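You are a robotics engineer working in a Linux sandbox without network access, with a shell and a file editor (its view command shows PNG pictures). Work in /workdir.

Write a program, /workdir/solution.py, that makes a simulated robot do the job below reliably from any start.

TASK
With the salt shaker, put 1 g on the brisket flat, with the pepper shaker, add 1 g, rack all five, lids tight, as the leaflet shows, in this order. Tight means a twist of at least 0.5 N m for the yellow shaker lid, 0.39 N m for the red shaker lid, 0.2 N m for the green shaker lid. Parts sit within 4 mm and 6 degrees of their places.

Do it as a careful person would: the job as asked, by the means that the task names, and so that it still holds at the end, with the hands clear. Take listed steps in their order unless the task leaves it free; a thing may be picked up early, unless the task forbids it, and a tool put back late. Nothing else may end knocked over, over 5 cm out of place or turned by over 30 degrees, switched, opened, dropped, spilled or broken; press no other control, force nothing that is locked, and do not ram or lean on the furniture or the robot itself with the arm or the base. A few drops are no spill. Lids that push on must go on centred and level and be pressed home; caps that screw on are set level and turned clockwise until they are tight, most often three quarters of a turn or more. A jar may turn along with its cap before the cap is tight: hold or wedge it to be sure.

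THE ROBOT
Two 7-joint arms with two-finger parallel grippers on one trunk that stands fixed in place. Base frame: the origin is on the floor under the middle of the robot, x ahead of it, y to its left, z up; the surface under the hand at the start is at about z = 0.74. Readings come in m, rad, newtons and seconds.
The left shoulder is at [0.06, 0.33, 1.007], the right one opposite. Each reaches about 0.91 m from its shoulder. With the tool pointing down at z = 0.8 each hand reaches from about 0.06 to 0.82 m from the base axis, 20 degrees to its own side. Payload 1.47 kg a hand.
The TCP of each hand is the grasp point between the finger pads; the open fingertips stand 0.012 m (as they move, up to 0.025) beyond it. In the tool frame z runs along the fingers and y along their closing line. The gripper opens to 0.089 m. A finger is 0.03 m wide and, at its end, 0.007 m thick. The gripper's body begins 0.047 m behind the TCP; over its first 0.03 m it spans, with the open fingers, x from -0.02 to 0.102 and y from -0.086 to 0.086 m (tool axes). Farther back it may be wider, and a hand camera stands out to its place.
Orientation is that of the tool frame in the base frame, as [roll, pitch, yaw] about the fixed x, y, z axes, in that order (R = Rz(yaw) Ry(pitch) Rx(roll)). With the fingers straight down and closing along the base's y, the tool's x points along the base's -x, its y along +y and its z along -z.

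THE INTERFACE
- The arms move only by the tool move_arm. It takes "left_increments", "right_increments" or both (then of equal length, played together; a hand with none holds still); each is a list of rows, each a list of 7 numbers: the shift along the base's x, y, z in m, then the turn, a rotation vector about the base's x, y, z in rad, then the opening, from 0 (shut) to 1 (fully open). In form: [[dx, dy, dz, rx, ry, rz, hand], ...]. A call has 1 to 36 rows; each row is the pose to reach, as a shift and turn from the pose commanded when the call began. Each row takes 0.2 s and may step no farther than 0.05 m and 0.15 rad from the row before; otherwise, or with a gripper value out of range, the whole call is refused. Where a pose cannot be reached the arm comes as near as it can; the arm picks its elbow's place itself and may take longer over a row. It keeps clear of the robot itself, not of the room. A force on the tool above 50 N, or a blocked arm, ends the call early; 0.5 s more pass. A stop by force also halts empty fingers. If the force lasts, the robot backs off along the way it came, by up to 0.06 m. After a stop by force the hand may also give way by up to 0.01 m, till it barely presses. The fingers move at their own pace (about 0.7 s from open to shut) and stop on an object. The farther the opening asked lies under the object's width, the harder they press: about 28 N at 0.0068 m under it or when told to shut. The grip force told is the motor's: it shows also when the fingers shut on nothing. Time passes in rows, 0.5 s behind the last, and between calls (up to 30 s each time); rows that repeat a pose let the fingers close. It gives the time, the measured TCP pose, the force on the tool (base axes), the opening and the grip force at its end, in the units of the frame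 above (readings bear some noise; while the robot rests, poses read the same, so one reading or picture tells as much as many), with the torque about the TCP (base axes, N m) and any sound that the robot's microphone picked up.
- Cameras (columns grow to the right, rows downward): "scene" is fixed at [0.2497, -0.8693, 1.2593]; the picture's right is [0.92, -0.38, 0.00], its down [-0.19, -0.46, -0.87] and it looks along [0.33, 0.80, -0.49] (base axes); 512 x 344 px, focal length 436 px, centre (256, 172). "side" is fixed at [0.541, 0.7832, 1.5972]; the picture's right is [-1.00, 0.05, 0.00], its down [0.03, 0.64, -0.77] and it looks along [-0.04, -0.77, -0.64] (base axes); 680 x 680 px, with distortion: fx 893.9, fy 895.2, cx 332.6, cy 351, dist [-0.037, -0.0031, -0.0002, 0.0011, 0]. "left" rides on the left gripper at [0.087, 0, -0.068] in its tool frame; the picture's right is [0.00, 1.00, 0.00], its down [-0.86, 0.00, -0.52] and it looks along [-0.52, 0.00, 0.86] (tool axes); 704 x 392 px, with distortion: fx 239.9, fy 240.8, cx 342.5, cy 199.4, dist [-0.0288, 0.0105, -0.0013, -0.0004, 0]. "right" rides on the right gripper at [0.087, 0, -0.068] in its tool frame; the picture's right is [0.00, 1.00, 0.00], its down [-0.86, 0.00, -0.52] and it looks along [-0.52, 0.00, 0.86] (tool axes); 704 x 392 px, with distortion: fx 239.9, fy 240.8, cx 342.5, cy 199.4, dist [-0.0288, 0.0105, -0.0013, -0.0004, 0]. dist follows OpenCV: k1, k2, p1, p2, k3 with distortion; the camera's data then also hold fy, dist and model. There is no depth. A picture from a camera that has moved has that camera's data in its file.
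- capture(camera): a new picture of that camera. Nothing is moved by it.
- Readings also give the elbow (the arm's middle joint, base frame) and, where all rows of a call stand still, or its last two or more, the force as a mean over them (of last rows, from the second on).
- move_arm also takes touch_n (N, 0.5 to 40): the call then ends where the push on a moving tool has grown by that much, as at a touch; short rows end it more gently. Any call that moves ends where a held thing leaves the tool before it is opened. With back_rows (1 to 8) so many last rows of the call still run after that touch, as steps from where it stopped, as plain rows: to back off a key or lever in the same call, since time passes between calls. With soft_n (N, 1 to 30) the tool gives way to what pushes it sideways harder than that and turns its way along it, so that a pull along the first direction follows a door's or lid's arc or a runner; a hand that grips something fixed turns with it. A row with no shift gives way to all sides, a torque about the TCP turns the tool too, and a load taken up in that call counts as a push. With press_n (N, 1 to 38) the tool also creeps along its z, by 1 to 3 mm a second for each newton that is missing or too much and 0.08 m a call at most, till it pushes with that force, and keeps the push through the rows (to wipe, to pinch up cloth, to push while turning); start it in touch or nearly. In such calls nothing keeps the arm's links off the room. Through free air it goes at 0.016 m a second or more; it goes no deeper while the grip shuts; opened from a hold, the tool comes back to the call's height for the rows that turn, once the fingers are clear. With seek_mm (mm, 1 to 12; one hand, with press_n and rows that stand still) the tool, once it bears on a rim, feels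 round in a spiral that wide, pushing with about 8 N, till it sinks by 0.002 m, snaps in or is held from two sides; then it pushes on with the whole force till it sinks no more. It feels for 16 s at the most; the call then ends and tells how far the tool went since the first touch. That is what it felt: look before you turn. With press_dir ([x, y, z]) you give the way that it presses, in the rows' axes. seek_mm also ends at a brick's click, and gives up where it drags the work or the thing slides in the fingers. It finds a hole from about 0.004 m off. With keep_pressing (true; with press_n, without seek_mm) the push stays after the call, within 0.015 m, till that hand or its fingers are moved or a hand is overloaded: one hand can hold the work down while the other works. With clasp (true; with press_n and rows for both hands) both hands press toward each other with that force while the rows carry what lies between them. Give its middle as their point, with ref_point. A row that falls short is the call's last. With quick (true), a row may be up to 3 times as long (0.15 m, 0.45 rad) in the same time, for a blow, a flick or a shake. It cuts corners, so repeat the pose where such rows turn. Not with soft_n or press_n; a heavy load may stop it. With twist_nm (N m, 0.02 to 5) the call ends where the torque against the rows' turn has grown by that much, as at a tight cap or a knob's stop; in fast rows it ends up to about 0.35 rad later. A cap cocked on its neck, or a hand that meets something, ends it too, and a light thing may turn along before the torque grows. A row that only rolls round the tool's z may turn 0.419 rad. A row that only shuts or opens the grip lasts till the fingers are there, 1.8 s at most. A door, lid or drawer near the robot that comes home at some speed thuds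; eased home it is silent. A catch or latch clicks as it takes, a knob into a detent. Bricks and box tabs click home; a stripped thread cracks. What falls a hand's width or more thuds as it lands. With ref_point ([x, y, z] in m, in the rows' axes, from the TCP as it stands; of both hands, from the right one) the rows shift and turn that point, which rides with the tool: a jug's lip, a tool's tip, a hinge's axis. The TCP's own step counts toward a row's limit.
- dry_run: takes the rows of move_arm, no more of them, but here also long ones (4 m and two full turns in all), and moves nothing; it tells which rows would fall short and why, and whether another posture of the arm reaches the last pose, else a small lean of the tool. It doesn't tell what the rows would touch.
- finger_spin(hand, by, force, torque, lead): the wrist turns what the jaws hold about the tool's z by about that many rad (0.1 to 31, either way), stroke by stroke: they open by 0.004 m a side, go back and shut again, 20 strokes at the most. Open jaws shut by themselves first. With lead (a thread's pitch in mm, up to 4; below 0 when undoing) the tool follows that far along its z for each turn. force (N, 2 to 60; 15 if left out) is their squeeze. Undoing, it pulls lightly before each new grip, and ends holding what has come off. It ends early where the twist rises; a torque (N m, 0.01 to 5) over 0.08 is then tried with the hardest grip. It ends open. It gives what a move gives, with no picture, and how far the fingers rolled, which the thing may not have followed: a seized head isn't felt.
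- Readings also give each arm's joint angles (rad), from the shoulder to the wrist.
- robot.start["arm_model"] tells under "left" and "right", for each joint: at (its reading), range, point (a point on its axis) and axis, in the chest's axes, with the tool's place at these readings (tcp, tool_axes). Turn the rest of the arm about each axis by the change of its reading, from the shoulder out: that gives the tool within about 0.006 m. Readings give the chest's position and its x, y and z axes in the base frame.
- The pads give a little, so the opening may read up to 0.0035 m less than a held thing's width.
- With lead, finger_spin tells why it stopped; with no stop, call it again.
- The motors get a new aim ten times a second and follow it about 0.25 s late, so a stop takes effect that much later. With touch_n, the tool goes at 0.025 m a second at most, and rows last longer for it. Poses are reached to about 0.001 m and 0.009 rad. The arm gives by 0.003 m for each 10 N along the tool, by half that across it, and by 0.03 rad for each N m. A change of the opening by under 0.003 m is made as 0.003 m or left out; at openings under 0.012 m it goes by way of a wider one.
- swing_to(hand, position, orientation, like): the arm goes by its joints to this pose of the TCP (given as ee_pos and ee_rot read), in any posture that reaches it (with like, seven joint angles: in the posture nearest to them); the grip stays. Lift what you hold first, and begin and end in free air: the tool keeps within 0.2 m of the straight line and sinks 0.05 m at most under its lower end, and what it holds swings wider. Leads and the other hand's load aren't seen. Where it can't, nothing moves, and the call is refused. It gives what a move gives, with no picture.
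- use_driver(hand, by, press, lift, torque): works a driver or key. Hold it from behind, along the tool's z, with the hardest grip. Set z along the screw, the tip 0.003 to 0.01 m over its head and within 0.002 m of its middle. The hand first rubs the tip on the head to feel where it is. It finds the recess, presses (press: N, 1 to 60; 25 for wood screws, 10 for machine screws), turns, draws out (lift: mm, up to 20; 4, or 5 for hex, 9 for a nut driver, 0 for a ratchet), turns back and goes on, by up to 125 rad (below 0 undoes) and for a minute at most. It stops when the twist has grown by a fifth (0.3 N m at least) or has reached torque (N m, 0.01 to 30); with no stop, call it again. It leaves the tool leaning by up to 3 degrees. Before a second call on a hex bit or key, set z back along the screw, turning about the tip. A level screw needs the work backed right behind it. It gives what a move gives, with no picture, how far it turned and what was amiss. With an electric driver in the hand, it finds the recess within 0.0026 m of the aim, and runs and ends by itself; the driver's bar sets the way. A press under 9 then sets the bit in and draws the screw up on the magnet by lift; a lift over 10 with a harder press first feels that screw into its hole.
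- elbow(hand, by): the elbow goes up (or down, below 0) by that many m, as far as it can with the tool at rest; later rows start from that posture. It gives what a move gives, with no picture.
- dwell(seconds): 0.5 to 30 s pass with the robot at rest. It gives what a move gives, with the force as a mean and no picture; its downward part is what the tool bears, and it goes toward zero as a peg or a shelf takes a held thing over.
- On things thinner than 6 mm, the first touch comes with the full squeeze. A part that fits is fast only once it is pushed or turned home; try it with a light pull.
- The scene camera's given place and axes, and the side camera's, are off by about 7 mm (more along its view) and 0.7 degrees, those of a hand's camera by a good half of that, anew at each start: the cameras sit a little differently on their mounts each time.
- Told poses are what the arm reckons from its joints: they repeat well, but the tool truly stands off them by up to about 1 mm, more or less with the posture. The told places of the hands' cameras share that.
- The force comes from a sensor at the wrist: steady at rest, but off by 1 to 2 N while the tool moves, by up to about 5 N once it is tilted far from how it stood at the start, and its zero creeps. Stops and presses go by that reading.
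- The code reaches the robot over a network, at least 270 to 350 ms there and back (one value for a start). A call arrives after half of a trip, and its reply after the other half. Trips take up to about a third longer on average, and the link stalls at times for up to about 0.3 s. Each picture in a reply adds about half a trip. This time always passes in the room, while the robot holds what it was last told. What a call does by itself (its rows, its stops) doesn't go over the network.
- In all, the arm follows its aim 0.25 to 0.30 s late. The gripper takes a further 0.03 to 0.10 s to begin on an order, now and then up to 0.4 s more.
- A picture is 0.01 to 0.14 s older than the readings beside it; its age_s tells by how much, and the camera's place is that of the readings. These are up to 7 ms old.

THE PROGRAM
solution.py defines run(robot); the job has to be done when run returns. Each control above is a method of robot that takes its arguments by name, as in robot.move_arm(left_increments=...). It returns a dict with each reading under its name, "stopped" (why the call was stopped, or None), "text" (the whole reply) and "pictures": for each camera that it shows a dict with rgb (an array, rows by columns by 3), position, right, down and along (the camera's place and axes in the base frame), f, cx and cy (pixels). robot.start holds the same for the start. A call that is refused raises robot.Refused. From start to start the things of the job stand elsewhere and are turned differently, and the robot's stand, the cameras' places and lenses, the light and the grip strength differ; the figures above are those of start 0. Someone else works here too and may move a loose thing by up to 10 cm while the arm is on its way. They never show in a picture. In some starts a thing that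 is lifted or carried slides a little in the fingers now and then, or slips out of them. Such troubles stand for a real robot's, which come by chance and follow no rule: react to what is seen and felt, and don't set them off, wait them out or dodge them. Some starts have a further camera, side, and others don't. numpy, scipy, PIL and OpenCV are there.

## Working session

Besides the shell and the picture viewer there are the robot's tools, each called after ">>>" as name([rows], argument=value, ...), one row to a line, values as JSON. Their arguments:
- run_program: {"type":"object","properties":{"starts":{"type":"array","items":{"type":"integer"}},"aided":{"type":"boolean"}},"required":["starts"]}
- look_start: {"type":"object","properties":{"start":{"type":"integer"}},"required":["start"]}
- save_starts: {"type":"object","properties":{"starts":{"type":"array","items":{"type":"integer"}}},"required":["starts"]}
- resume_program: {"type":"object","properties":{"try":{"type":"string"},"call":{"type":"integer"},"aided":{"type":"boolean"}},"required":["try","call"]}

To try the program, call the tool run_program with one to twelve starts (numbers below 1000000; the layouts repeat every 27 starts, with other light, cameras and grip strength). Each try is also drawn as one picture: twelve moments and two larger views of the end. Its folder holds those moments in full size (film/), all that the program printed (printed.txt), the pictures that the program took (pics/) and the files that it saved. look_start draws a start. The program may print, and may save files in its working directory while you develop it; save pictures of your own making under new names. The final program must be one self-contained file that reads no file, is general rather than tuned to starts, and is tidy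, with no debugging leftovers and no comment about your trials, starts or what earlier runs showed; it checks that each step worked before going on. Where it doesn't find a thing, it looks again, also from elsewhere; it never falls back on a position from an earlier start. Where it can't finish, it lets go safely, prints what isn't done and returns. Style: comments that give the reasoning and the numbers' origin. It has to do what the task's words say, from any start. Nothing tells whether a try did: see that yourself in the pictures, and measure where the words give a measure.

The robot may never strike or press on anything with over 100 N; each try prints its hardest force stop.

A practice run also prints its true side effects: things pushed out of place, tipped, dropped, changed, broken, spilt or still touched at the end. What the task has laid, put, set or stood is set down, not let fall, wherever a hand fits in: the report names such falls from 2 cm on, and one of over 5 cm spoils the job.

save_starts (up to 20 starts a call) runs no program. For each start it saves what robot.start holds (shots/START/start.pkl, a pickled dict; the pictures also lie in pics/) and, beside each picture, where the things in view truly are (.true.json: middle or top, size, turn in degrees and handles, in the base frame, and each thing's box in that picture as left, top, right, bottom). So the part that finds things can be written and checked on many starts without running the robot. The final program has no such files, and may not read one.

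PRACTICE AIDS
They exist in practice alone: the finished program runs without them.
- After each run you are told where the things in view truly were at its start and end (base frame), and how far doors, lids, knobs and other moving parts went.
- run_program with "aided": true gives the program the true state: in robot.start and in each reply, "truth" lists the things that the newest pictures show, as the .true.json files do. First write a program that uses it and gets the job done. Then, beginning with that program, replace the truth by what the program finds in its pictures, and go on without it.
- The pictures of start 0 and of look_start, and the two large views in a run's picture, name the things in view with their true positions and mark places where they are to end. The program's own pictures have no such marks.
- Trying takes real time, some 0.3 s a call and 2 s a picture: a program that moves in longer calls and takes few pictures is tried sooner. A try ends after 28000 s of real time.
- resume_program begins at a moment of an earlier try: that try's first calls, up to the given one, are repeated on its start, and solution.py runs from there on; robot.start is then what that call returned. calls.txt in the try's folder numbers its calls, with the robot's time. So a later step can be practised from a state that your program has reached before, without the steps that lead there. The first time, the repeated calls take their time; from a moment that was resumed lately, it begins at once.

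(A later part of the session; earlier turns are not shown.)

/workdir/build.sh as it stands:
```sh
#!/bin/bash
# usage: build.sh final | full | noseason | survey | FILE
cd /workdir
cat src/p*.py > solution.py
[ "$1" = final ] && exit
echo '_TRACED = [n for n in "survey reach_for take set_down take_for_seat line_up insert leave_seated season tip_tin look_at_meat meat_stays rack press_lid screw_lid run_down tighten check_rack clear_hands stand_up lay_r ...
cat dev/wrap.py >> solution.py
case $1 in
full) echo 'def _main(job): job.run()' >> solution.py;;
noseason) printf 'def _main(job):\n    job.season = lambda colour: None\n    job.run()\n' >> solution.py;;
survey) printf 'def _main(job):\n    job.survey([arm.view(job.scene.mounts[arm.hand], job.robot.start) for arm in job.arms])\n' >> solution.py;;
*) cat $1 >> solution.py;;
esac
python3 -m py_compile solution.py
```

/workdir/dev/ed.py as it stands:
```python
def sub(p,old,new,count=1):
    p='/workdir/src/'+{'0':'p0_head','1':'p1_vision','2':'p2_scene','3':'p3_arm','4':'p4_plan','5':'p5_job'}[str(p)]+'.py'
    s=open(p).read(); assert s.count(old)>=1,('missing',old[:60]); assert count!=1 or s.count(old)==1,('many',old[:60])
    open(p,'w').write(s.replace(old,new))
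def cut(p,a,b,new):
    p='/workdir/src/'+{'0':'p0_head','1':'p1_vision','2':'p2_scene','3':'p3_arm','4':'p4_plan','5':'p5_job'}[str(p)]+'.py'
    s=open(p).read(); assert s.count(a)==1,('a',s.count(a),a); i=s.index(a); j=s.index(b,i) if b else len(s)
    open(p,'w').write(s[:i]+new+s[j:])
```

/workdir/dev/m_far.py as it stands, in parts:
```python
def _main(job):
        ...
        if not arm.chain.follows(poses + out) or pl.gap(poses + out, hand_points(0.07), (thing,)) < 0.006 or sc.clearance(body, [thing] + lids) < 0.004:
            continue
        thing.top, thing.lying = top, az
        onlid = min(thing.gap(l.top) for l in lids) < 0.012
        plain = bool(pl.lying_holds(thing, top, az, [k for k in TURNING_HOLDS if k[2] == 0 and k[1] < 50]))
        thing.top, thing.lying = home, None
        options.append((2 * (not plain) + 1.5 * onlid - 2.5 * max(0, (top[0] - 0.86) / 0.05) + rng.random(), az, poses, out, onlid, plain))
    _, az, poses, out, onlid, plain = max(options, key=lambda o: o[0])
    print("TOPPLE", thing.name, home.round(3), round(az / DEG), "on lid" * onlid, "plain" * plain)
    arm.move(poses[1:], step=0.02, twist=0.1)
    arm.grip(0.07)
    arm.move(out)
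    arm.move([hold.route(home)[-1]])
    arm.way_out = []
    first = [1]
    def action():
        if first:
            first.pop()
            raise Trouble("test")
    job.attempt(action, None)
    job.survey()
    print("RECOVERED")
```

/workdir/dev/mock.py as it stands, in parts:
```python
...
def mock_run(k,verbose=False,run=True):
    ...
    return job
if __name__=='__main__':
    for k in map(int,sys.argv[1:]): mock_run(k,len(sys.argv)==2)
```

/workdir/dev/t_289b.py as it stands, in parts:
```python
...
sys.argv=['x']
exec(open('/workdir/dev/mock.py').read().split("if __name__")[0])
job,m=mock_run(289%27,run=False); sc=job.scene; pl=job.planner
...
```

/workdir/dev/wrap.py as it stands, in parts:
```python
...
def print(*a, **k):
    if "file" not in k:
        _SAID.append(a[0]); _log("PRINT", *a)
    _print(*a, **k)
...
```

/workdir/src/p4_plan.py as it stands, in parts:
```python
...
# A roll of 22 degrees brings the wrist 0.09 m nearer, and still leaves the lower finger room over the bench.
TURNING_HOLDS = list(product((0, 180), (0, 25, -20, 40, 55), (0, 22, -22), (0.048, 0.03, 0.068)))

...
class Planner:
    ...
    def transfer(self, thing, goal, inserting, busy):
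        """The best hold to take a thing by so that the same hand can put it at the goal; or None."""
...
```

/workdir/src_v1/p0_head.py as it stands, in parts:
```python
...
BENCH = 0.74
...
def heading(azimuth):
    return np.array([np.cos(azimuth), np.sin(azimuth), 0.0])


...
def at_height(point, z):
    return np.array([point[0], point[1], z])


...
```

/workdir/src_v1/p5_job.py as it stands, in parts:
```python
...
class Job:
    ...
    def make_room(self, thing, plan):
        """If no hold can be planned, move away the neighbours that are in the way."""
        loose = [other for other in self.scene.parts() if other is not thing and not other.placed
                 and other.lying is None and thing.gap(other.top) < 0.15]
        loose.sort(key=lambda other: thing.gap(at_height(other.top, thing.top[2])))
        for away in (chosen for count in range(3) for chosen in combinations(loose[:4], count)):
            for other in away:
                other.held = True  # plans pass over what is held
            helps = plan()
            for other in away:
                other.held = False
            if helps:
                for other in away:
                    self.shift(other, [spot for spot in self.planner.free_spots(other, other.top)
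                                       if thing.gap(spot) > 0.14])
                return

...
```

>>> run_program(starts=[271,272,273,274,275,278,281,284,285,286,289,290], aided=true)

```text
start 271: the program ran to its end; ended at 99 s after 50 calls; force stops 0; side effects: se thyme is still touched; picture: runs/037_start271/film.png
truly, at the start (base frame, m): salt shaker middle [0.543, -0.158, 0.787], turned 168.0 degrees; brisket flat middle [0.605, -0.318, 0.761]; pepper shaker middle [0.402, -0.156, 0.787], turned 89.0 degrees; spice caddy middle [0.675, -0.067, 0.757], turned -94.0 degrees; garlic shaker middle [0.5, 0.176, 0.79], turned -160.0 degrees; paprika shaker middle [0.525, -0.044, 0.79], turned -61.0 degrees; thyme shaker middle [0.851, 0.168, 0.79], turned -93.0 degrees; white shaker lid middle [0.486, 0.087, 0.748], turned -80.0 degrees; black shaker lid middle [0.601, 0.132, 0.748], turned -101.0 degrees; yellow shaker lid middle [0.731, 0.208, 0.748], turned -84.0 degrees; red shaker lid middle [0.695, 0.127, 0.748], turned -104.0 degrees; green shaker lid middle [0.792, 0.135, 0.748], turned -87.0 degrees; skewer pan middle [0.613, 0.63, 0.752], turned -90.0 degrees; zucchini slice middle [0.598, 0.78, 0.76], turned 7.0 degrees; skewer crown middle [0.615, 0.43, 0.757], turned -90.0 degrees; small sheet pan middle [0.613, -0.316, 0.749], turned -88.0 degrees
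truly, at the end (base frame, m): salt shaker middle [0.543, -0.158, 0.787], turned 168.0 degrees; brisket flat middle [0.605, -0.318, 0.761]; pepper shaker middle [0.402, -0.156, 0.787], turned 89.0 degrees; spice caddy middle [0.675, -0.067, 0.757], turned -94.0 degrees; garlic shaker middle [0.5, 0.176, 0.79], turned -160.0 degrees; paprika shaker middle [0.525, -0.044, 0.79], turned -61.0 degrees; thyme shaker middle [0.852, 0.168, 0.79], turned -92.0 degrees; white shaker lid middle [0.486, 0.087, 0.748], turned -80.0 degrees; black shaker lid middle [0.601, 0.132, 0.748], turned -101.0 degrees; yellow shaker lid middle [0.731, 0.208, 0.748], turned -84.0 degrees; red shaker lid middle [0.695, 0.127, 0.748], turned -104.0 degrees; green shaker lid middle [0.792, 0.135, 0.748], turned -87.0 degrees; steel skewer middle [0.715, 0.356, 0.818], turned -90.0 degrees; steel skewer middle [0.715, 0.418, 0.818], turned -90.0 degrees; leaflet middle [0.89, -0.115, 0.873], turned -87.0 degrees; charcoal basket middle [0.432, -0.605, 0.77], turned 0.0 degrees
CRASH  max(options, key=lambda o: o[0])
                                      ~~~^^^^^^^^^^^^^^^^^^^^^^^^^^^^^
ValueError: max() iterable argument is empty

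start 272: the program ran to its end; ended at 93 s after 50 calls; force stops 0; side effects: se paprika is still touched; picture: runs/037_start272/film.png
truly, at the start (base frame, m): salt shaker middle [0.496, -0.147, 0.787], turned 70.0 degrees; brisket flat middle [0.543, -0.41, 0.761]; pepper shaker middle [0.438, -0.011, 0.787], turned -125.0 degrees; spice caddy middle [0.699, -0.162, 0.757], turned -87.0 degrees; garlic shaker middle [0.541, -0.063, 0.79], turned -93.0 degrees; paprika shaker middle [0.859, 0.158, 0.79], turned 127.0 degrees; thyme shaker middle [0.407, 0.09, 0.79], turned 131.0 degrees; white shaker lid middle [0.548, 0.017, 0.748], turned -80.0 degrees; black shaker lid middle [0.576, 0.119, 0.748], turned -92.0 degrees; yellow shaker lid middle [0.768, 0.097, 0.748], turned -93.0 degrees; red shaker lid middle [0.698, 0.106, 0.748], turned -93.0 degrees; green shaker lid middle [0.681, 0.011, 0.748], turned -90.0 degrees; skewer crown middle [0.615, 0.33, 0.757], turned -90.0 degrees; steel skewer middle [0.715, 0.256, 0.818], turned -90.0 degrees; small sheet pan middle [0.55, -0.409, 0.749], turned -89.0 degrees; steel skewer middle [0.715, 0.318, 0.818], turned -90.0 degrees
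truly, at the end (base frame, m): salt shaker middle [0.496, -0.147, 0.787], turned 70.0 degrees; brisket flat middle [0.543, -0.41, 0.761]; pepper shaker middle [0.438, -0.011, 0.787], turned -125.0 degrees; spice caddy middle [0.699, -0.162, 0.757], turned -87.0 degrees; garlic shaker middle [0.541, -0.063, 0.79], turned -93.0 degrees; paprika shaker middle [0.859, 0.158, 0.79], turned 127.0 degrees; thyme shaker middle [0.407, 0.09, 0.79], turned 131.0 degrees; white shaker lid middle [0.548, 0.017, 0.748], turned -80.0 degrees; black shaker lid middle [0.576, 0.119, 0.748], turned -92.0 degrees; yellow shaker lid middle [0.768, 0.097, 0.748], turned -93.0 degrees; red shaker lid middle [0.698, 0.106, 0.748], turned -93.0 degrees; green shaker lid middle [0.681, 0.011, 0.748], turned -90.0 degrees; steel skewer middle [0.715, 0.256, 0.818], turned -90.0 degrees; steel skewer middle [0.715, 0.318, 0.818], turned -90.0 degrees; steel skewer middle [0.715, 0.38, 0.818], turned -90.0 degrees; skewer crown middle [0.615, 0.33, 0.757], turned -90.0 degrees
CRASH )
                                                                ~~~~~~~~~^~~~~~~
TypeError: can't multiply sequence by non-int of type 'numpy.bool'

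start 273: the program ran to its end; ended at 90 s after 48 calls; force stops 0; side effects: se thyme is still touched; picture: runs/037_start273/film.png
truly, at the start (base frame, m): salt shaker middle [0.449, 0.012, 0.787], turned 1.0 degrees; brisket flat middle [0.62, -0.307, 0.761]; pepper shaker middle [0.428, -0.185, 0.787], turned -95.0 degrees; spice caddy middle [0.655, -0.045, 0.757], turned -74.0 degrees; garlic shaker middle [0.607, 0.332, 0.79], turned 116.0 degrees; paprika shaker middle [0.38, 0.081, 0.79], turned -81.0 degrees; thyme shaker middle [0.815, 0.251, 0.79], turned 119.0 degrees; white shaker lid middle [0.476, 0.207, 0.748], turned -67.0 degrees; black shaker lid middle [0.561, 0.135, 0.748], turned -96.0 degrees; yellow shaker lid middle [0.732, 0.211, 0.748], turned -104.0 degrees; red shaker lid middle [0.637, 0.167, 0.748], turned -99.0 degrees; green shaker lid middle [0.762, 0.134, 0.748], turned -93.0 degrees; small sheet pan middle [0.628, -0.306, 0.749], turned -91.0 degrees; skewer crown middle [0.615, 0.43, 0.757], turned -90.0 degrees; steel skewer middle [0.715, 0.356, 0.818], turned -90.0 degrees
truly, at the end (base frame, m): salt shaker middle [0.449, 0.012, 0.787], turned 1.0 degrees; brisket flat middle [0.62, -0.307, 0.761]; pepper shaker middle [0.428, -0.185, 0.787], turned -95.0 degrees; spice caddy middle [0.655, -0.045, 0.757], turned -74.0 degrees; garlic shaker middle [0.607, 0.332, 0.79], turned 116.0 degrees; paprika shaker middle [0.38, 0.081, 0.79], turned -81.0 degrees; thyme shaker middle [0.815, 0.251, 0.79], turned 119.0 degrees; white shaker lid middle [0.476, 0.207, 0.748], turned -67.0 degrees; black shaker lid middle [0.561, 0.135, 0.748], turned -96.0 degrees; yellow shaker lid middle [0.732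, 0.211, 0.748], turned -104.0 degrees; red shaker lid middle [0.637, 0.167, 0.748], turned -99.0 degrees; green shaker lid middle [0.762, 0.134, 0.748], turned -93.0 degrees; steel skewer middle [0.715, 0.356, 0.818], turned -90.0 degrees; steel skewer middle [0.715, 0.418, 0.818], turned -90.0 degrees; steel skewer middle [0.715, 0.48, 0.818], turned -90.0 degrees; skewer crown middle [0.615, 0.43, 0.757], turned -90.0 degrees
CRASH )
                                                                ~~~~~~~~~^~~~~~~
TypeError: can't multiply sequence by non-int of type 'numpy.bool'

start 274: the program ran to its end; ended at 93 s after 50 calls; force stops 0; side effects: se paprika is still touched; picture: runs/037_start274/film.png
truly, at the start (base frame, m): salt shaker middle [0.53, -0.112, 0.787], turned 166.0 degrees; brisket flat middle [0.606, -0.377, 0.761]; pepper shaker middle [0.417, -0.281, 0.787], turned 172.0 degrees; spice caddy middle [0.693, -0.08, 0.757], turned -95.0 degrees; garlic shaker middle [0.444, 0.12, 0.79], turned -32.0 degrees; paprika shaker middle [0.83, 0.187, 0.79], turned 24.0 degrees; thyme shaker middle [0.518, 0.243, 0.79], turned -160.0 degrees; white shaker lid middle [0.536, 0.006, 0.748], turned -104.0 degrees; black shaker lid middle [0.539, 0.089, 0.748], turned -93.0 degrees; yellow shaker lid middle [0.743, 0.151, 0.748], turned -100.0 degrees; red shaker lid middle [0.667, 0.148, 0.748], turned -79.0 degrees; green shaker lid middle [0.759, 0.079, 0.748], turned -89.0 degrees; zucchini slice middle [0.598, 0.73, 0.76], turned 7.0 degrees; skewer pan middle [0.613, 0.58, 0.752], turned -90.0 degrees; white prep board middle [0.635, 0.805, 0.744], turned -90.0 degrees; small sheet pan middle [0.613, -0.375,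 0.749], turned -91.0 degrees
truly, at the end (base frame, m): salt shaker middle [0.53, -0.112, 0.787], turned 166.0 degrees; brisket flat middle [0.606, -0.377, 0.761]; pepper shaker middle [0.417, -0.281, 0.787], turned 172.0 degrees; spice caddy middle [0.693, -0.08, 0.757], turned -95.0 degrees; garlic shaker middle [0.444, 0.12, 0.79], turned -32.0 degrees; paprika shaker middle [0.83, 0.187, 0.79], turned 24.0 degrees; thyme shaker middle [0.518, 0.243, 0.79], turned -160.0 degrees; white shaker lid middle [0.536, 0.006, 0.748], turned -104.0 degrees; black shaker lid middle [0.539, 0.089, 0.748], turned -93.0 degrees; yellow shaker lid middle [0.743, 0.151, 0.748], turned -100.0 degrees; red shaker lid middle [0.667, 0.148, 0.748], turned -79.0 degrees; green shaker lid middle [0.759, 0.079, 0.748], turned -89.0 degrees; steel skewer middle [0.715, 0.306, 0.818], turned -90.0 degrees; steel skewer middle [0.715, 0.368, 0.818], turned -90.0 degrees; steel skewer middle [0.715, 0.43, 0.818], turned -90.0 degrees; skewer crown middle [0.615, 0.38, 0.757], turned -90.0 degrees
CRASH )
                                                                ~~~~~~~~~^~~~~~~
TypeError: can't multiply sequence by non-int of type 'numpy.bool'

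start 275: the program ran to its end; ended at 97 s after 50 calls; force stops 0; side effects: se thyme is still touched; picture: runs/037_start275/film.png
truly, at the start (base frame, m): salt shaker middle [0.586, -0.112, 0.787], turned -36.0 degrees; brisket flat middle [0.661, -0.391, 0.761]; pepper shaker middle [0.49, -0.039, 0.787], turned -128.0 degrees; spice caddy middle [0.728, -0.114, 0.757], turned -98.0 degrees; garlic shaker middle [0.495, 0.121, 0.79], turned -98.0 degrees; paprika shaker middle [0.486, -0.125, 0.79], turned -33.0 degrees; thyme shaker middle [0.686, 0.28, 0.79], turned -20.0 degrees; white shaker lid middle [0.58, 0.075, 0.748], turned -90.0 degrees; black shaker lid middle [0.63, 0.16, 0.748], turned -90.0 degrees; yellow shaker lid middle [0.738, 0.057, 0.748], turned -108.0 degrees; red shaker lid middle [0.716, 0.156, 0.748], turned -91.0 degrees; green shaker lid middle [0.82, 0.122, 0.748], turned -86.0 degrees; small sheet pan middle [0.669, -0.389, 0.749], turned -91.0 degrees
truly, at the end (base frame, m): salt shaker middle [0.586, -0.112, 0.787], turned -36.0 degrees; brisket flat middle [0.661, -0.391, 0.761]; pepper shaker middle [0.49, -0.039, 0.787], turned -128.0 degrees; spice caddy middle [0.728, -0.114, 0.757], turned -98.0 degrees; garlic shaker middle [0.495, 0.121, 0.79], turned -98.0 degrees; paprika shaker middle [0.486, -0.125, 0.79], turned -33.0 degrees; thyme shaker middle [0.686, 0.28, 0.79], turned -20.0 degrees; white shaker lid middle [0.58, 0.075, 0.748], turned -90.0 degrees; black shaker lid middle [0.63, 0.16, 0.748], turned -90.0 degrees; yellow shaker lid middle [0.738, 0.057, 0.748], turned -108.0 degrees; red shaker lid middle [0.716, 0.156, 0.748], turned -91.0 degrees; green shaker lid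 middle [0.82, 0.122, 0.748], turned -86.0 degrees; steel skewer middle [0.765, 0.306, 0.818], turned -90.0 degrees; skewer crown middle [0.665, 0.38, 0.757], turned -90.0 degrees; steel skewer middle [0.765, 0.368, 0.818], turned -90.0 degrees; steel skewer middle [0.765, 0.43, 0.818], turned -90.0 degrees
CRASH )
                                                                ~~~~~~~~~^~~~~~~
TypeError: can't multiply sequence by non-int of type 'numpy.bool'

start 278: the program ran to its end; ended at 101 s after 50 calls; force stops 0; side effects: se thyme is still touched; picture: runs/037_start278/film.png
truly, at the start (base frame, m): salt shaker middle [0.381, -0.12, 0.787], turned 97.0 degrees; brisket flat middle [0.565, -0.401, 0.761]; pepper shaker middle [0.519, -0.205, 0.787], turned 149.0 degrees; spice caddy middle [0.694, -0.107, 0.757], turned -96.0 degrees; garlic shaker middle [0.465, 0.055, 0.79], turned -155.0 degrees; paprika shaker middle [0.579, 0.26, 0.79], turned -59.0 degrees; thyme shaker middle [0.819, 0.167, 0.79], turned 174.0 degrees; white shaker lid middle [0.548, 0.058, 0.748], turned -113.0 degrees; black shaker lid middle [0.562, 0.16, 0.748], turned -90.0 degrees; yellow shaker lid middle [0.71, 0.234, 0.748], turned -69.0 degrees; red shaker lid middle [0.657, 0.145, 0.748], turned -113.0 degrees; green shaker lid middle [0.753, 0.081, 0.748], turned -84.0 degrees; steel skewer middle [0.715, 0.306, 0.818], turned -90.0 degrees; skewer crown middle [0.615, 0.38, 0.757], turned -90.0 degrees; steel skewer middle [0.715, 0.368, 0.818], turned -90.0 degrees; steel skewer middle [0.715, 0.43, 0.818], turned -90.0 degrees
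truly, at the end (base frame, m): salt shaker middle [0.381, -0.12, 0.787], turned 97.0 degrees; brisket flat middle [0.565, -0.401, 0.761]; pepper shaker middle [0.519, -0.205, 0.787], turned 149.0 degrees; spice caddy middle [0.694, -0.107, 0.757], turned -96.0 degrees; garlic shaker middle [0.465, 0.055, 0.79], turned -155.0 degrees; paprika shaker middle [0.579, 0.26, 0.79], turned -59.0 degrees; thyme shaker middle [0.819, 0.167, 0.79], turned 174.0 degrees; white shaker lid middle [0.548, 0.058, 0.748], turned -113.0 degrees; black shaker lid middle [0.562, 0.16, 0.748], turned -90.0 degrees; yellow shaker lid middle [0.71, 0.234, 0.748], turned -69.0 degrees; red shaker lid middle [0.657, 0.145, 0.748], turned -113.0 degrees; green shaker lid middle [0.753, 0.081, 0.748], turned -84.0 degrees; steel skewer middle [0.715, 0.306, 0.818], turned -90.0 degrees; steel skewer middle [0.715, 0.368, 0.818], turned -90.0 degrees; steel skewer middle [0.715, 0.43, 0.818], turned -90.0 degrees; skewer crown middle [0.615, 0.38, 0.757], turned -90.0 degrees
CRASH )
                                                                ~~~~~~~~~^~~~~~~
TypeError: can't multiply sequence by non-int of type 'numpy.bool'

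start 281: the program ran to its end; ended at 93 s after 50 calls; force stops 0; side effects: se thyme is still touched; picture: runs/037_start281/film.png
truly, at the start (base frame, m): salt shaker middle [0.57, 0.002, 0.787], turned -180.0 degrees; brisket flat middle [0.599, -0.448, 0.761]; pepper shaker middle [0.435, -0.268, 0.787], turned -83.0 degrees; spice caddy middle [0.693, -0.145, 0.757], turned -87.0 degrees; garlic shaker middle [0.543, -0.085, 0.79], turned 92.0 degrees; paprika shaker middle [0.638, 0.22, 0.79], turned 159.0 degrees; thyme shaker middle [0.849, 0.077, 0.79], turned -65.0 degrees; white shaker lid middle [0.657, 0.023, 0.748], turned -91.0 degrees; black shaker lid middle [0.57, 0.117, 0.748], turned -91.0 degrees; yellow shaker lid middle [0.74, 0.13, 0.748], turned -91.0 degrees; red shaker lid middle [0.657, 0.136, 0.748], turned -83.0 degrees; green shaker lid middle [0.758, 0.034, 0.748], turned -92.0 degrees; skewer crown middle [0.615, 0.33, 0.757], turned -90.0 degrees; steel skewer middle [0.715, 0.256, 0.818], turned -90.0 degrees; small sheet pan middle [0.606, -0.446, 0.749], turned -84.0 degrees; steel skewer middle [0.715, 0.318, 0.818], turned -90.0 degrees
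truly, at the end (base frame, m): salt shaker middle [0.57, 0.002, 0.787], turned -180.0 degrees; brisket flat middle [0.599, -0.448, 0.761]; pepper shaker middle [0.435, -0.268, 0.787], turned -83.0 degrees; spice caddy middle [0.693, -0.145, 0.757], turned -87.0 degrees; garlic shaker middle [0.543, -0.085, 0.79], turned 92.0 degrees; paprika shaker middle [0.638, 0.22, 0.79], turned 159.0 degrees; thyme shaker middle [0.848, 0.076, 0.79], turned -64.0 degrees; white shaker lid middle [0.657, 0.023, 0.748], turned -91.0 degrees; black shaker lid middle [0.57, 0.117, 0.748], turned -91.0 degrees; yellow shaker lid middle [0.74, 0.13, 0.748], turned -91.0 degrees; red shaker lid middle [0.657, 0.136, 0.748], turned -83.0 degrees; green shaker lid middle [0.758, 0.034, 0.748], turned -92.0 degrees; steel skewer middle [0.715, 0.256, 0.818], turned -90.0 degrees; steel skewer middle [0.715, 0.318, 0.818], turned -90.0 degrees; leaflet middle [0.896, -0.2, 0.873], turned -90.0 degrees; steel skewer middle [0.715, 0.38, 0.818], turned -90.0 degrees
CRASH )
                                                                ~~~~~~~~~^~~~~~~
TypeError: can't multiply sequence by non-int of type 'numpy.bool'

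start 284: the program ran to its end; ended at 97 s after 50 calls; force stops 0; side effects: se thyme is still touched; picture: runs/037_start284/film.png
truly, at the start (base frame, m): salt shaker middle [0.421, -0.143, 0.787], turned -10.0 degrees; brisket flat middle [0.559, -0.391, 0.761]; pepper shaker middle [0.397, 0.08, 0.787], turned -67.0 degrees; spice caddy middle [0.605, -0.118, 0.757], turned 121.0 degrees; garlic shaker middle [0.47, 0.219, 0.79], turned -156.0 degrees; paprika shaker middle [0.644, 0.069, 0.79], turned -101.0 degrees; thyme shaker middle [0.812, 0.164, 0.79], turned 158.0 degrees; white shaker lid middle [0.536, 0.065, 0.748], turned -96.0 degrees; black shaker lid middle [0.574, 0.169, 0.748], turned -102.0 degrees; yellow shaker lid middle [0.74, 0.189, 0.748], turned -95.0 degrees; red shaker lid middle [0.649, 0.175, 0.748], turned -96.0 degrees; green shaker lid middle [0.757, 0.091, 0.748], turned -93.0 degrees; skewer crown middle [0.615, 0.38, 0.757], turned -90.0 degrees; steel skewer middle [0.715, 0.306, 0.818], turned -90.0 degrees; steel skewer middle [0.715, 0.368, 0.818], turned -90.0 degrees; steel skewer middle [0.715, 0.43, 0.818], turned -90.0 degrees
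truly, at the end (base frame, m): salt shaker middle [0.421, -0.143, 0.787], turned -10.0 degrees; brisket flat middle [0.559, -0.391, 0.761]; pepper shaker middle [0.397, 0.08, 0.787], turned -67.0 degrees; spice caddy middle [0.605, -0.118, 0.757], turned 121.0 degrees; garlic shaker middle [0.47, 0.219, 0.79], turned -156.0 degrees; paprika shaker middle [0.644, 0.069, 0.79], turned -101.0 degrees; thyme shaker middle [0.812, 0.164, 0.79], turned 157.0 degrees; white shaker lid middle [0.536, 0.065, 0.748], turned -96.0 degrees; black shaker lid middle [0.574, 0.169, 0.748], turned -102.0 degrees; yellow shaker lid middle [0.74, 0.189, 0.748], turned -95.0 degrees; red shaker lid middle [0.649, 0.175, 0.748], turned -96.0 degrees; green shaker lid middle [0.757, 0.091, 0.748], turned -93.0 degrees; steel skewer middle [0.715, 0.306, 0.818], turned -90.0 degrees; steel skewer middle [0.715, 0.368, 0.818], turned -90.0 degrees; steel skewer middle [0.715, 0.43, 0.818], turned -90.0 degrees; skewer crown middle [0.615, 0.38, 0.757], turned -90.0 degrees
CRASH )
                                                                ~~~~~~~~~^~~~~~~
TypeError: can't multiply sequence by non-int of type 'numpy.bool'

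start 285: the program ran to its end; ended at 96 s after 50 calls; force stops 0; side effects: se thyme is still touched; picture: runs/037_start285/film.png
truly, at the start (base frame, m): salt shaker middle [0.547, -0.069, 0.787], turned -73.0 degrees; brisket flat middle [0.539, -0.317, 0.761]; pepper shaker middle [0.516, -0.153, 0.787], turned -90.0 degrees; spice caddy middle [0.67, -0.052, 0.757], turned -90.0 degrees; garlic shaker middle [0.435, 0.031, 0.79], turned 33.0 degrees; paprika shaker middle [0.638, 0.121, 0.79], turned -69.0 degrees; thyme shaker middle [0.847, 0.238, 0.79], turned -87.0 degrees; white shaker lid middle [0.53, 0.125, 0.748], turned -90.0 degrees; black shaker lid middle [0.574, 0.197, 0.748], turned -90.0 degrees; yellow shaker lid middle [0.742, 0.216, 0.748], turned -98.0 degrees; red shaker lid middle [0.652, 0.229, 0.748], turned -113.0 degrees; green shaker lid middle [0.759, 0.141, 0.748], turned -105.0 degrees; small sheet pan middle [0.546, -0.315, 0.749], turned -89.0 degrees; skewer crown middle [0.615, 0.43, 0.757], turned -90.0 degrees; steel skewer middle [0.715, 0.356, 0.818], turned -90.0 degrees
truly, at the end (base frame, m): salt shaker middle [0.547, -0.069, 0.787], turned -73.0 degrees; brisket flat middle [0.539, -0.317, 0.761]; pepper shaker middle [0.516, -0.153, 0.787], turned -90.0 degrees; spice caddy middle [0.67, -0.052, 0.757], turned -90.0 degrees; garlic shaker middle [0.435, 0.031, 0.79], turned 33.0 degrees; paprika shaker middle [0.638, 0.121, 0.79], turned -69.0 degrees; thyme shaker middle [0.847, 0.237, 0.79], turned -86.0 degrees; white shaker lid middle [0.53, 0.125, 0.748], turned -90.0 degrees; black shaker lid middle [0.574, 0.197, 0.748], turned -90.0 degrees; yellow shaker lid middle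 [0.742, 0.216, 0.748], turned -98.0 degrees; red shaker lid middle [0.652, 0.229, 0.748], turned -113.0 degrees; green shaker lid middle [0.759, 0.141, 0.748], turned -105.0 degrees; steel skewer middle [0.715, 0.356, 0.818], turned -90.0 degrees; steel skewer middle [0.715, 0.418, 0.818], turned -90.0 degrees; steel skewer middle [0.715, 0.48, 0.818], turned -90.0 degrees; skewer crown middle [0.615, 0.43, 0.757], turned -90.0 degrees
CRASH )
                                                                ~~~~~~~~~^~~~~~~
TypeError: can't multiply sequence by non-int of type 'numpy.bool'

start 286: the program ran to its end; ended at 102 s after 50 calls; force stops 0; side effects: se thyme is still touched; picture: runs/037_start286/film.png
truly, at the start (base frame, m): salt shaker middle [0.412, -0.064, 0.787], turned 3.0 degrees; brisket flat middle [0.661, -0.404, 0.761]; pepper shaker middle [0.466, -0.318, 0.787], turned -159.0 degrees; spice caddy middle [0.69, -0.114, 0.757], turned -108.0 degrees; garlic shaker middle [0.566, 0.234, 0.79], turned -104.0 degrees; paprika shaker middle [0.532, -0.169, 0.79], turned 176.0 degrees; thyme shaker middle [0.876, 0.157, 0.79], turned 151.0 degrees; white shaker lid middle [0.534, 0.011, 0.748], turned -114.0 degrees; black shaker lid middle [0.546, 0.1, 0.748], turned -83.0 degrees; yellow shaker lid middle [0.687, 0.075, 0.748], turned -116.0 degrees; red shaker lid middle [0.667, 0.167, 0.748], turned -82.0 degrees; green shaker lid middle [0.804, 0.073, 0.748], turned -81.0 degrees; skewer pan middle [0.663, 0.58, 0.752], turned -90.0 degrees; zucchini slice middle [0.648, 0.73, 0.76], turned 7.0 degrees; skewer crown middle [0.665, 0.38, 0.757], turned -90.0 degrees; white prep board middle [0.685, 0.805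, 0.744], turned -90.0 degrees
truly, at the end (base frame, m): salt shaker middle [0.412, -0.064, 0.787], turned 3.0 degrees; brisket flat middle [0.661, -0.404, 0.761]; pepper shaker middle [0.466, -0.318, 0.787], turned -159.0 degrees; spice caddy middle [0.69, -0.114, 0.757], turned -108.0 degrees; garlic shaker middle [0.566, 0.234, 0.79], turned -104.0 degrees; paprika shaker middle [0.532, -0.169, 0.79], turned 176.0 degrees; thyme shaker middle [0.876, 0.157, 0.79], turned 151.0 degrees; white shaker lid middle [0.534, 0.011, 0.748], turned -114.0 degrees; black shaker lid middle [0.546, 0.1, 0.748], turned -83.0 degrees; yellow shaker lid middle [0.687, 0.075, 0.748], turned -116.0 degrees; red shaker lid middle [0.667, 0.167, 0.748], turned -82.0 degrees; green shaker lid middle [0.804, 0.073, 0.748], turned -81.0 degrees; steel skewer middle [0.765, 0.306, 0.818], turned -90.0 degrees; steel skewer middle [0.765, 0.368, 0.818], turned -90.0 degrees; steel skewer middle [0.765, 0.43, 0.818], turned -90.0 degrees; leaflet middle [0.946, -0.15, 0.873], turned -90.0 degrees
CRASH )
                                                                ~~~~~~~~~^~~~~~~
TypeError: can't multiply sequence by non-int of type 'numpy.bool'

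start 289: the program ran to its end; ended at 86 s after 45 calls; force stops 0; side effects: se thyme is still touched; picture: runs/037_start289/film.png
truly, at the start (base frame, m): salt shaker middle [0.404, -0.257, 0.787], turned 177.0 degrees; brisket flat middle [0.625, -0.422, 0.761]; pepper shaker middle [0.605, 0.032, 0.787], turned -122.0 degrees; spice caddy middle [0.677, -0.163, 0.757], turned -93.0 degrees; garlic shaker middle [0.461, -0.126, 0.79], turned 27.0 degrees; paprika shaker middle [0.434, 0.034, 0.79], turned 0.0 degrees; thyme shaker middle [0.774, 0.099, 0.79], turned 154.0 degrees; white shaker lid middle [0.519, -0.011, 0.748], turned -100.0 degrees; black shaker lid middle [0.564, 0.108, 0.748], turned -88.0 degrees; yellow shaker lid middle [0.735, 0.189, 0.748], turned -81.0 degrees; red shaker lid middle [0.65, 0.156, 0.748], turned -90.0 degrees; green shaker lid middle [0.716, 0.005, 0.748], turned -96.0 degrees; skewer crown middle [0.615, 0.33, 0.757], turned -90.0 degrees; steel skewer middle [0.715, 0.256, 0.818], turned -90.0 degrees; steel skewer middle [0.715, 0.318, 0.818], turned -90.0 degrees; steel skewer middle [0.715, 0.38, 0.818], turned -90.0 degrees
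truly, at the end (base frame, m): salt shaker middle [0.404, -0.257, 0.787], turned 177.0 degrees; brisket flat middle [0.625, -0.422, 0.761]; pepper shaker middle [0.605, 0.032, 0.787], turned -122.0 degrees; spice caddy middle [0.677, -0.163, 0.757], turned -93.0 degrees; garlic shaker middle [0.461, -0.126, 0.79], turned 27.0 degrees; paprika shaker middle [0.434, 0.034, 0.79], turned 0.0 degrees; thyme shaker middle [0.775, 0.099, 0.79], turned 154.0 degrees; white shaker lid middle [0.519, -0.011, 0.748], turned -100.0 degrees; black shaker lid middle [0.564, 0.108, 0.748], turned -88.0 degrees; yellow shaker lid middle [0.735, 0.189, 0.748], turned -81.0 degrees; red shaker lid middle [0.65, 0.156, 0.748], turned -90.0 degrees; green shaker lid middle [0.716, 0.005, 0.748], turned -96.0 degrees; steel skewer middle [0.715, 0.256, 0.818], turned -90.0 degrees; steel skewer middle [0.715, 0.318, 0.818], turned -90.0 degrees; steel skewer middle [0.715, 0.38, 0.818], turned -90.0 degrees; skewer crown middle [0.615, 0.33, 0.757], turned -90.0 degrees
CRASH )
                                                                ~~~~~~~~~^~~~~~~
TypeError: can't multiply sequence by non-int of type 'numpy.bool'

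start 290: the program ran to its end; ended at 98 s after 50 calls; force stops 0; side effects: se thyme is still touched; picture: runs/037_start290/film.png
truly, at the start (base frame, m): salt shaker middle [0.451, -0.144, 0.787], turned 172.0 degrees; brisket flat middle [0.59, -0.454, 0.761]; pepper shaker middle [0.539, -0.191, 0.787], turned -179.0 degrees; spice caddy middle [0.685, -0.144, 0.757], turned -79.0 degrees; garlic shaker middle [0.445, -0.279, 0.79], turned 165.0 degrees; paprika shaker middle [0.482, 0.042, 0.79], turned -93.0 degrees; thyme shaker middle [0.787, 0.181, 0.79], turned -136.0 degrees; white shaker lid middle [0.508, -0.047, 0.748], turned -124.0 degrees; black shaker lid middle [0.579, 0.137, 0.748], turned -90.0 degrees; yellow shaker lid middle [0.743, 0.106, 0.748], turned -91.0 degrees; red shaker lid middle [0.663, 0.094, 0.748], turned -72.0 degrees; green shaker lid middle [0.758, 0.029, 0.748], turned -98.0 degrees; skewer crown middle [0.615, 0.33, 0.757], turned -90.0 degrees; steel skewer middle [0.715, 0.256, 0.818], turned -90.0 degrees; small sheet pan middle [0.598, -0.452, 0.749], turned -90.0 degrees; steel skewer middle [0.715, 0.318, 0.818], turned -90.0 degrees
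truly, at the end (base frame, m): salt shaker middle [0.451, -0.144, 0.787], turned 172.0 degrees; brisket flat middle [0.59, -0.454, 0.761]; pepper shaker middle [0.539, -0.191, 0.787], turned -179.0 degrees; spice caddy middle [0.685, -0.144, 0.757], turned -79.0 degrees; garlic shaker middle [0.445, -0.279, 0.79], turned 165.0 degrees; paprika shaker middle [0.482, 0.042, 0.79], turned -93.0 degrees; thyme shaker middle [0.788, 0.181, 0.79], turned -136.0 degrees; white shaker lid middle [0.508, -0.047, 0.748], turned -124.0 degrees; black shaker lid middle [0.579, 0.137, 0.748], turned -90.0 degrees; yellow shaker lid middle [0.743, 0.106, 0.748], turned -91.0 degrees; red shaker lid middle [0.663, 0.094, 0.748], turned -72.0 degrees; green shaker lid middle [0.758, 0.029, 0.748], turned -98.0 degrees; steel skewer middle [0.715, 0.256, 0.818], turned -90.0 degrees; steel skewer middle [0.715, 0.318, 0.818], turned -90.0 degrees; steel skewer middle [0.715, 0.38, 0.818], turned -90.0 degrees; skewer crown middle [0.615, 0.33, 0.757], turned -90.0 degrees
CRASH )
                                                                ~~~~~~~~~^~~~~~~
TypeError: can't multiply sequence by non-int of type 'numpy.bool'
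```

```bash
cd /workdir && sed -i 's/"on lid" \* onlid, "plain" \* plain/"on lid" * bool(onlid), "plain" * bool(plain)/' dev/m_far.py && cat > dev/t_far.py <<'E'
import sys
A=sys.argv[1:]; sys.argv=['x']
exec(open('/workdir/dev/mock.py').read().split("if __name__")[0])
src=open('dev/m_far.py').read().replace("    first = [1]\n","    thing.top, thing.lying = at_height(home, BENCH + thing.radius) + (thing.height + 0.028) * heading(az), az\n    first = [1]\n")
exec(src)
for k in map(int,A):
    job,m=mock_run(k,run=False); print(k,end=' ')
    try: _main(job)
    except Exception as e: print('EXC',repr(e))
    print(m.notes[:2],flush=True)
E
(OMP_NUM_THREADS=1 timeout 400 python3 dev/t_far.py 2 3 4 5 8 0 > /tmp/a.txt 2>&1 & OMP_NUM_THREADS=1 timeout 400 python3 dev/t_far.py 11 14 15 16 19 20 > /tmp/b.txt 2>&1; wait); cat /tmp/a.txt /tmp/b.txt | grep -v "Trouble: test"
```

```text
2 TOPPLE paprika shaker [0.859 0.158 0.84 ] 240  
Trouble: no hand gets at the yellow lid
Trouble: no hand gets at the yellow lid
Trouble: no hand gets at the yellow lid
Trouble: no hand gets at the yellow lid
Trouble: no hand gets at the yellow lid
Trouble: no hand gets at the yellow lid
Trouble: no hand gets at the yellow lid
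EXC Trouble('no hand gets at the yellow lid')
[]
3 TOPPLE thyme shaker [0.815 0.251 0.84 ] 255 on lid 
RECOVERED
['unreached set_down/move [0.6341 0.2455 0.7954]']
4 TOPPLE paprika shaker [0.83  0.187 0.84 ] 225 on lid 
Trouble: no hand gets at the yellow lid
Trouble: no hand gets at the yellow lid
Trouble: no hand gets at the yellow lid
Trouble: no hand gets at the yellow lid
Trouble: no hand gets at the yellow lid
Trouble: no hand gets at the yellow lid
Trouble: no hand gets at the yellow lid
EXC Trouble('no hand gets at the yellow lid')
[]
5 TOPPLE thyme shaker [0.686 0.28  0.84 ] 240 on lid plain
RECOVERED
[]
8 TOPPLE thyme shaker [0.819 0.167 0.84 ] 240 on lid 
RECOVERED
[]
0 TOPPLE paprika shaker [ 0.669 -0.034  0.84 ] 90 on lid plain
RECOVERED
[]
11 TOPPLE thyme shaker [0.849 0.077 0.84 ] 75  
Trouble: no hand gets at the fallen thyme shaker
Trouble: no hand gets at the fallen thyme shaker
Trouble: no hand gets at the fallen thyme shaker
Trouble: no hand gets at the fallen thyme shaker
Trouble: no hand gets at the fallen thyme shaker
Trouble: no hand gets at the fallen thyme shaker
Trouble: no hand gets at the fallen thyme shaker
EXC Trouble('no hand gets at the fallen thyme shaker')
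[]
14 TOPPLE thyme shaker [0.812 0.164 0.84 ] 240 on lid 
Trouble: no hand gets at the green lid
Trouble: no hand gets at the green lid
Trouble: no hand gets at the green lid
Trouble: no hand gets at the green lid
Trouble: no hand gets at the green lid
Trouble: no hand gets at the green lid
Trouble: no hand gets at the green lid
EXC Trouble('no hand gets at the green lid')
[]
15 TOPPLE thyme shaker [0.847 0.238 0.84 ] 225 on lid 
RECOVERED
[]
16 TOPPLE thyme shaker [0.876 0.157 0.84 ] 240 on lid 
Trouble: no hand gets at the fallen thyme shaker
Trouble: no hand gets at the fallen thyme shaker
Trouble: no hand gets at the fallen thyme shaker
Trouble: no hand gets at the fallen thyme shaker
Trouble: no hand gets at the fallen thyme shaker
Trouble: no hand gets at the fallen thyme shaker
Trouble: no hand gets at the fallen thyme shaker
EXC Trouble('no hand gets at the fallen thyme shaker')
[]
19 TOPPLE thyme shaker [0.774 0.099 0.84 ] 225 on lid plain
RECOVERED
['unreached set_down/move [0.5372 0.2078 0.7924]']
20 TOPPLE thyme shaker [0.787 0.181 0.84 ] 255 on lid 
Trouble: no hand gets at the yellow lid
Trouble: no hand gets at the yellow lid
Trouble: no hand gets at the yellow lid
Trouble: no hand gets at the yellow lid
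Trouble: no hand gets at the yellow lid
Trouble: no hand gets at the yellow lid
Trouble: no hand gets at the yellow lid
EXC Trouble('no hand gets at the yellow lid')
[]
```

```bash
cd /workdir && cat > /tmp/e2.py <<'E'
exec(open('/workdir/dev/ed.py').read())
sub(5,'''            if helps:
                for other in away:''','''            if helps and all(self.planner.transfer(other, other.top, False, self.busy) for other in away):
                for other in away:''')
sub(4,'''(0, 22, -22), (0.048, 0.03, 0.068)))''','''(0, 22, -22), (0.048, 0.03, 0.065, 0.08)))''')
E
python3 /tmp/e2.py; sed -i 's/^exec(src)/exec(src); TRIES=2/' dev/t_far.py
(OMP_NUM_THREADS=1 timeout 400 python3 dev/t_far.py 2 4 > /tmp/a.txt 2>&1 & OMP_NUM_THREADS=1 timeout 400 python3 dev/t_far.py 14 20 > /tmp/b.txt 2>&1; wait); cat /tmp/a.txt /tmp/b.txt | grep -v "Trouble: test"
```

```text
2 TOPPLE paprika shaker [0.859 0.158 0.84 ] 240  
RECOVERED
[]
4 TOPPLE paprika shaker [0.83  0.187 0.84 ] 240 on lid 
RECOVERED
[]
14 TOPPLE thyme shaker [0.812 0.164 0.84 ] 240 on lid 
RECOVERED
['unreached set_down/move [0.5626 0.2842 0.7859]']
20 TOPPLE thyme shaker [0.787 0.181 0.84 ] 255 on lid 
Trouble: no hand gets at the fallen thyme shaker
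EXC Trouble('no hand gets at the fallen thyme shaker')
[]
```

```bash
cd /workdir && ./build.sh dev/m_far.py
```

```text
(no output)
```

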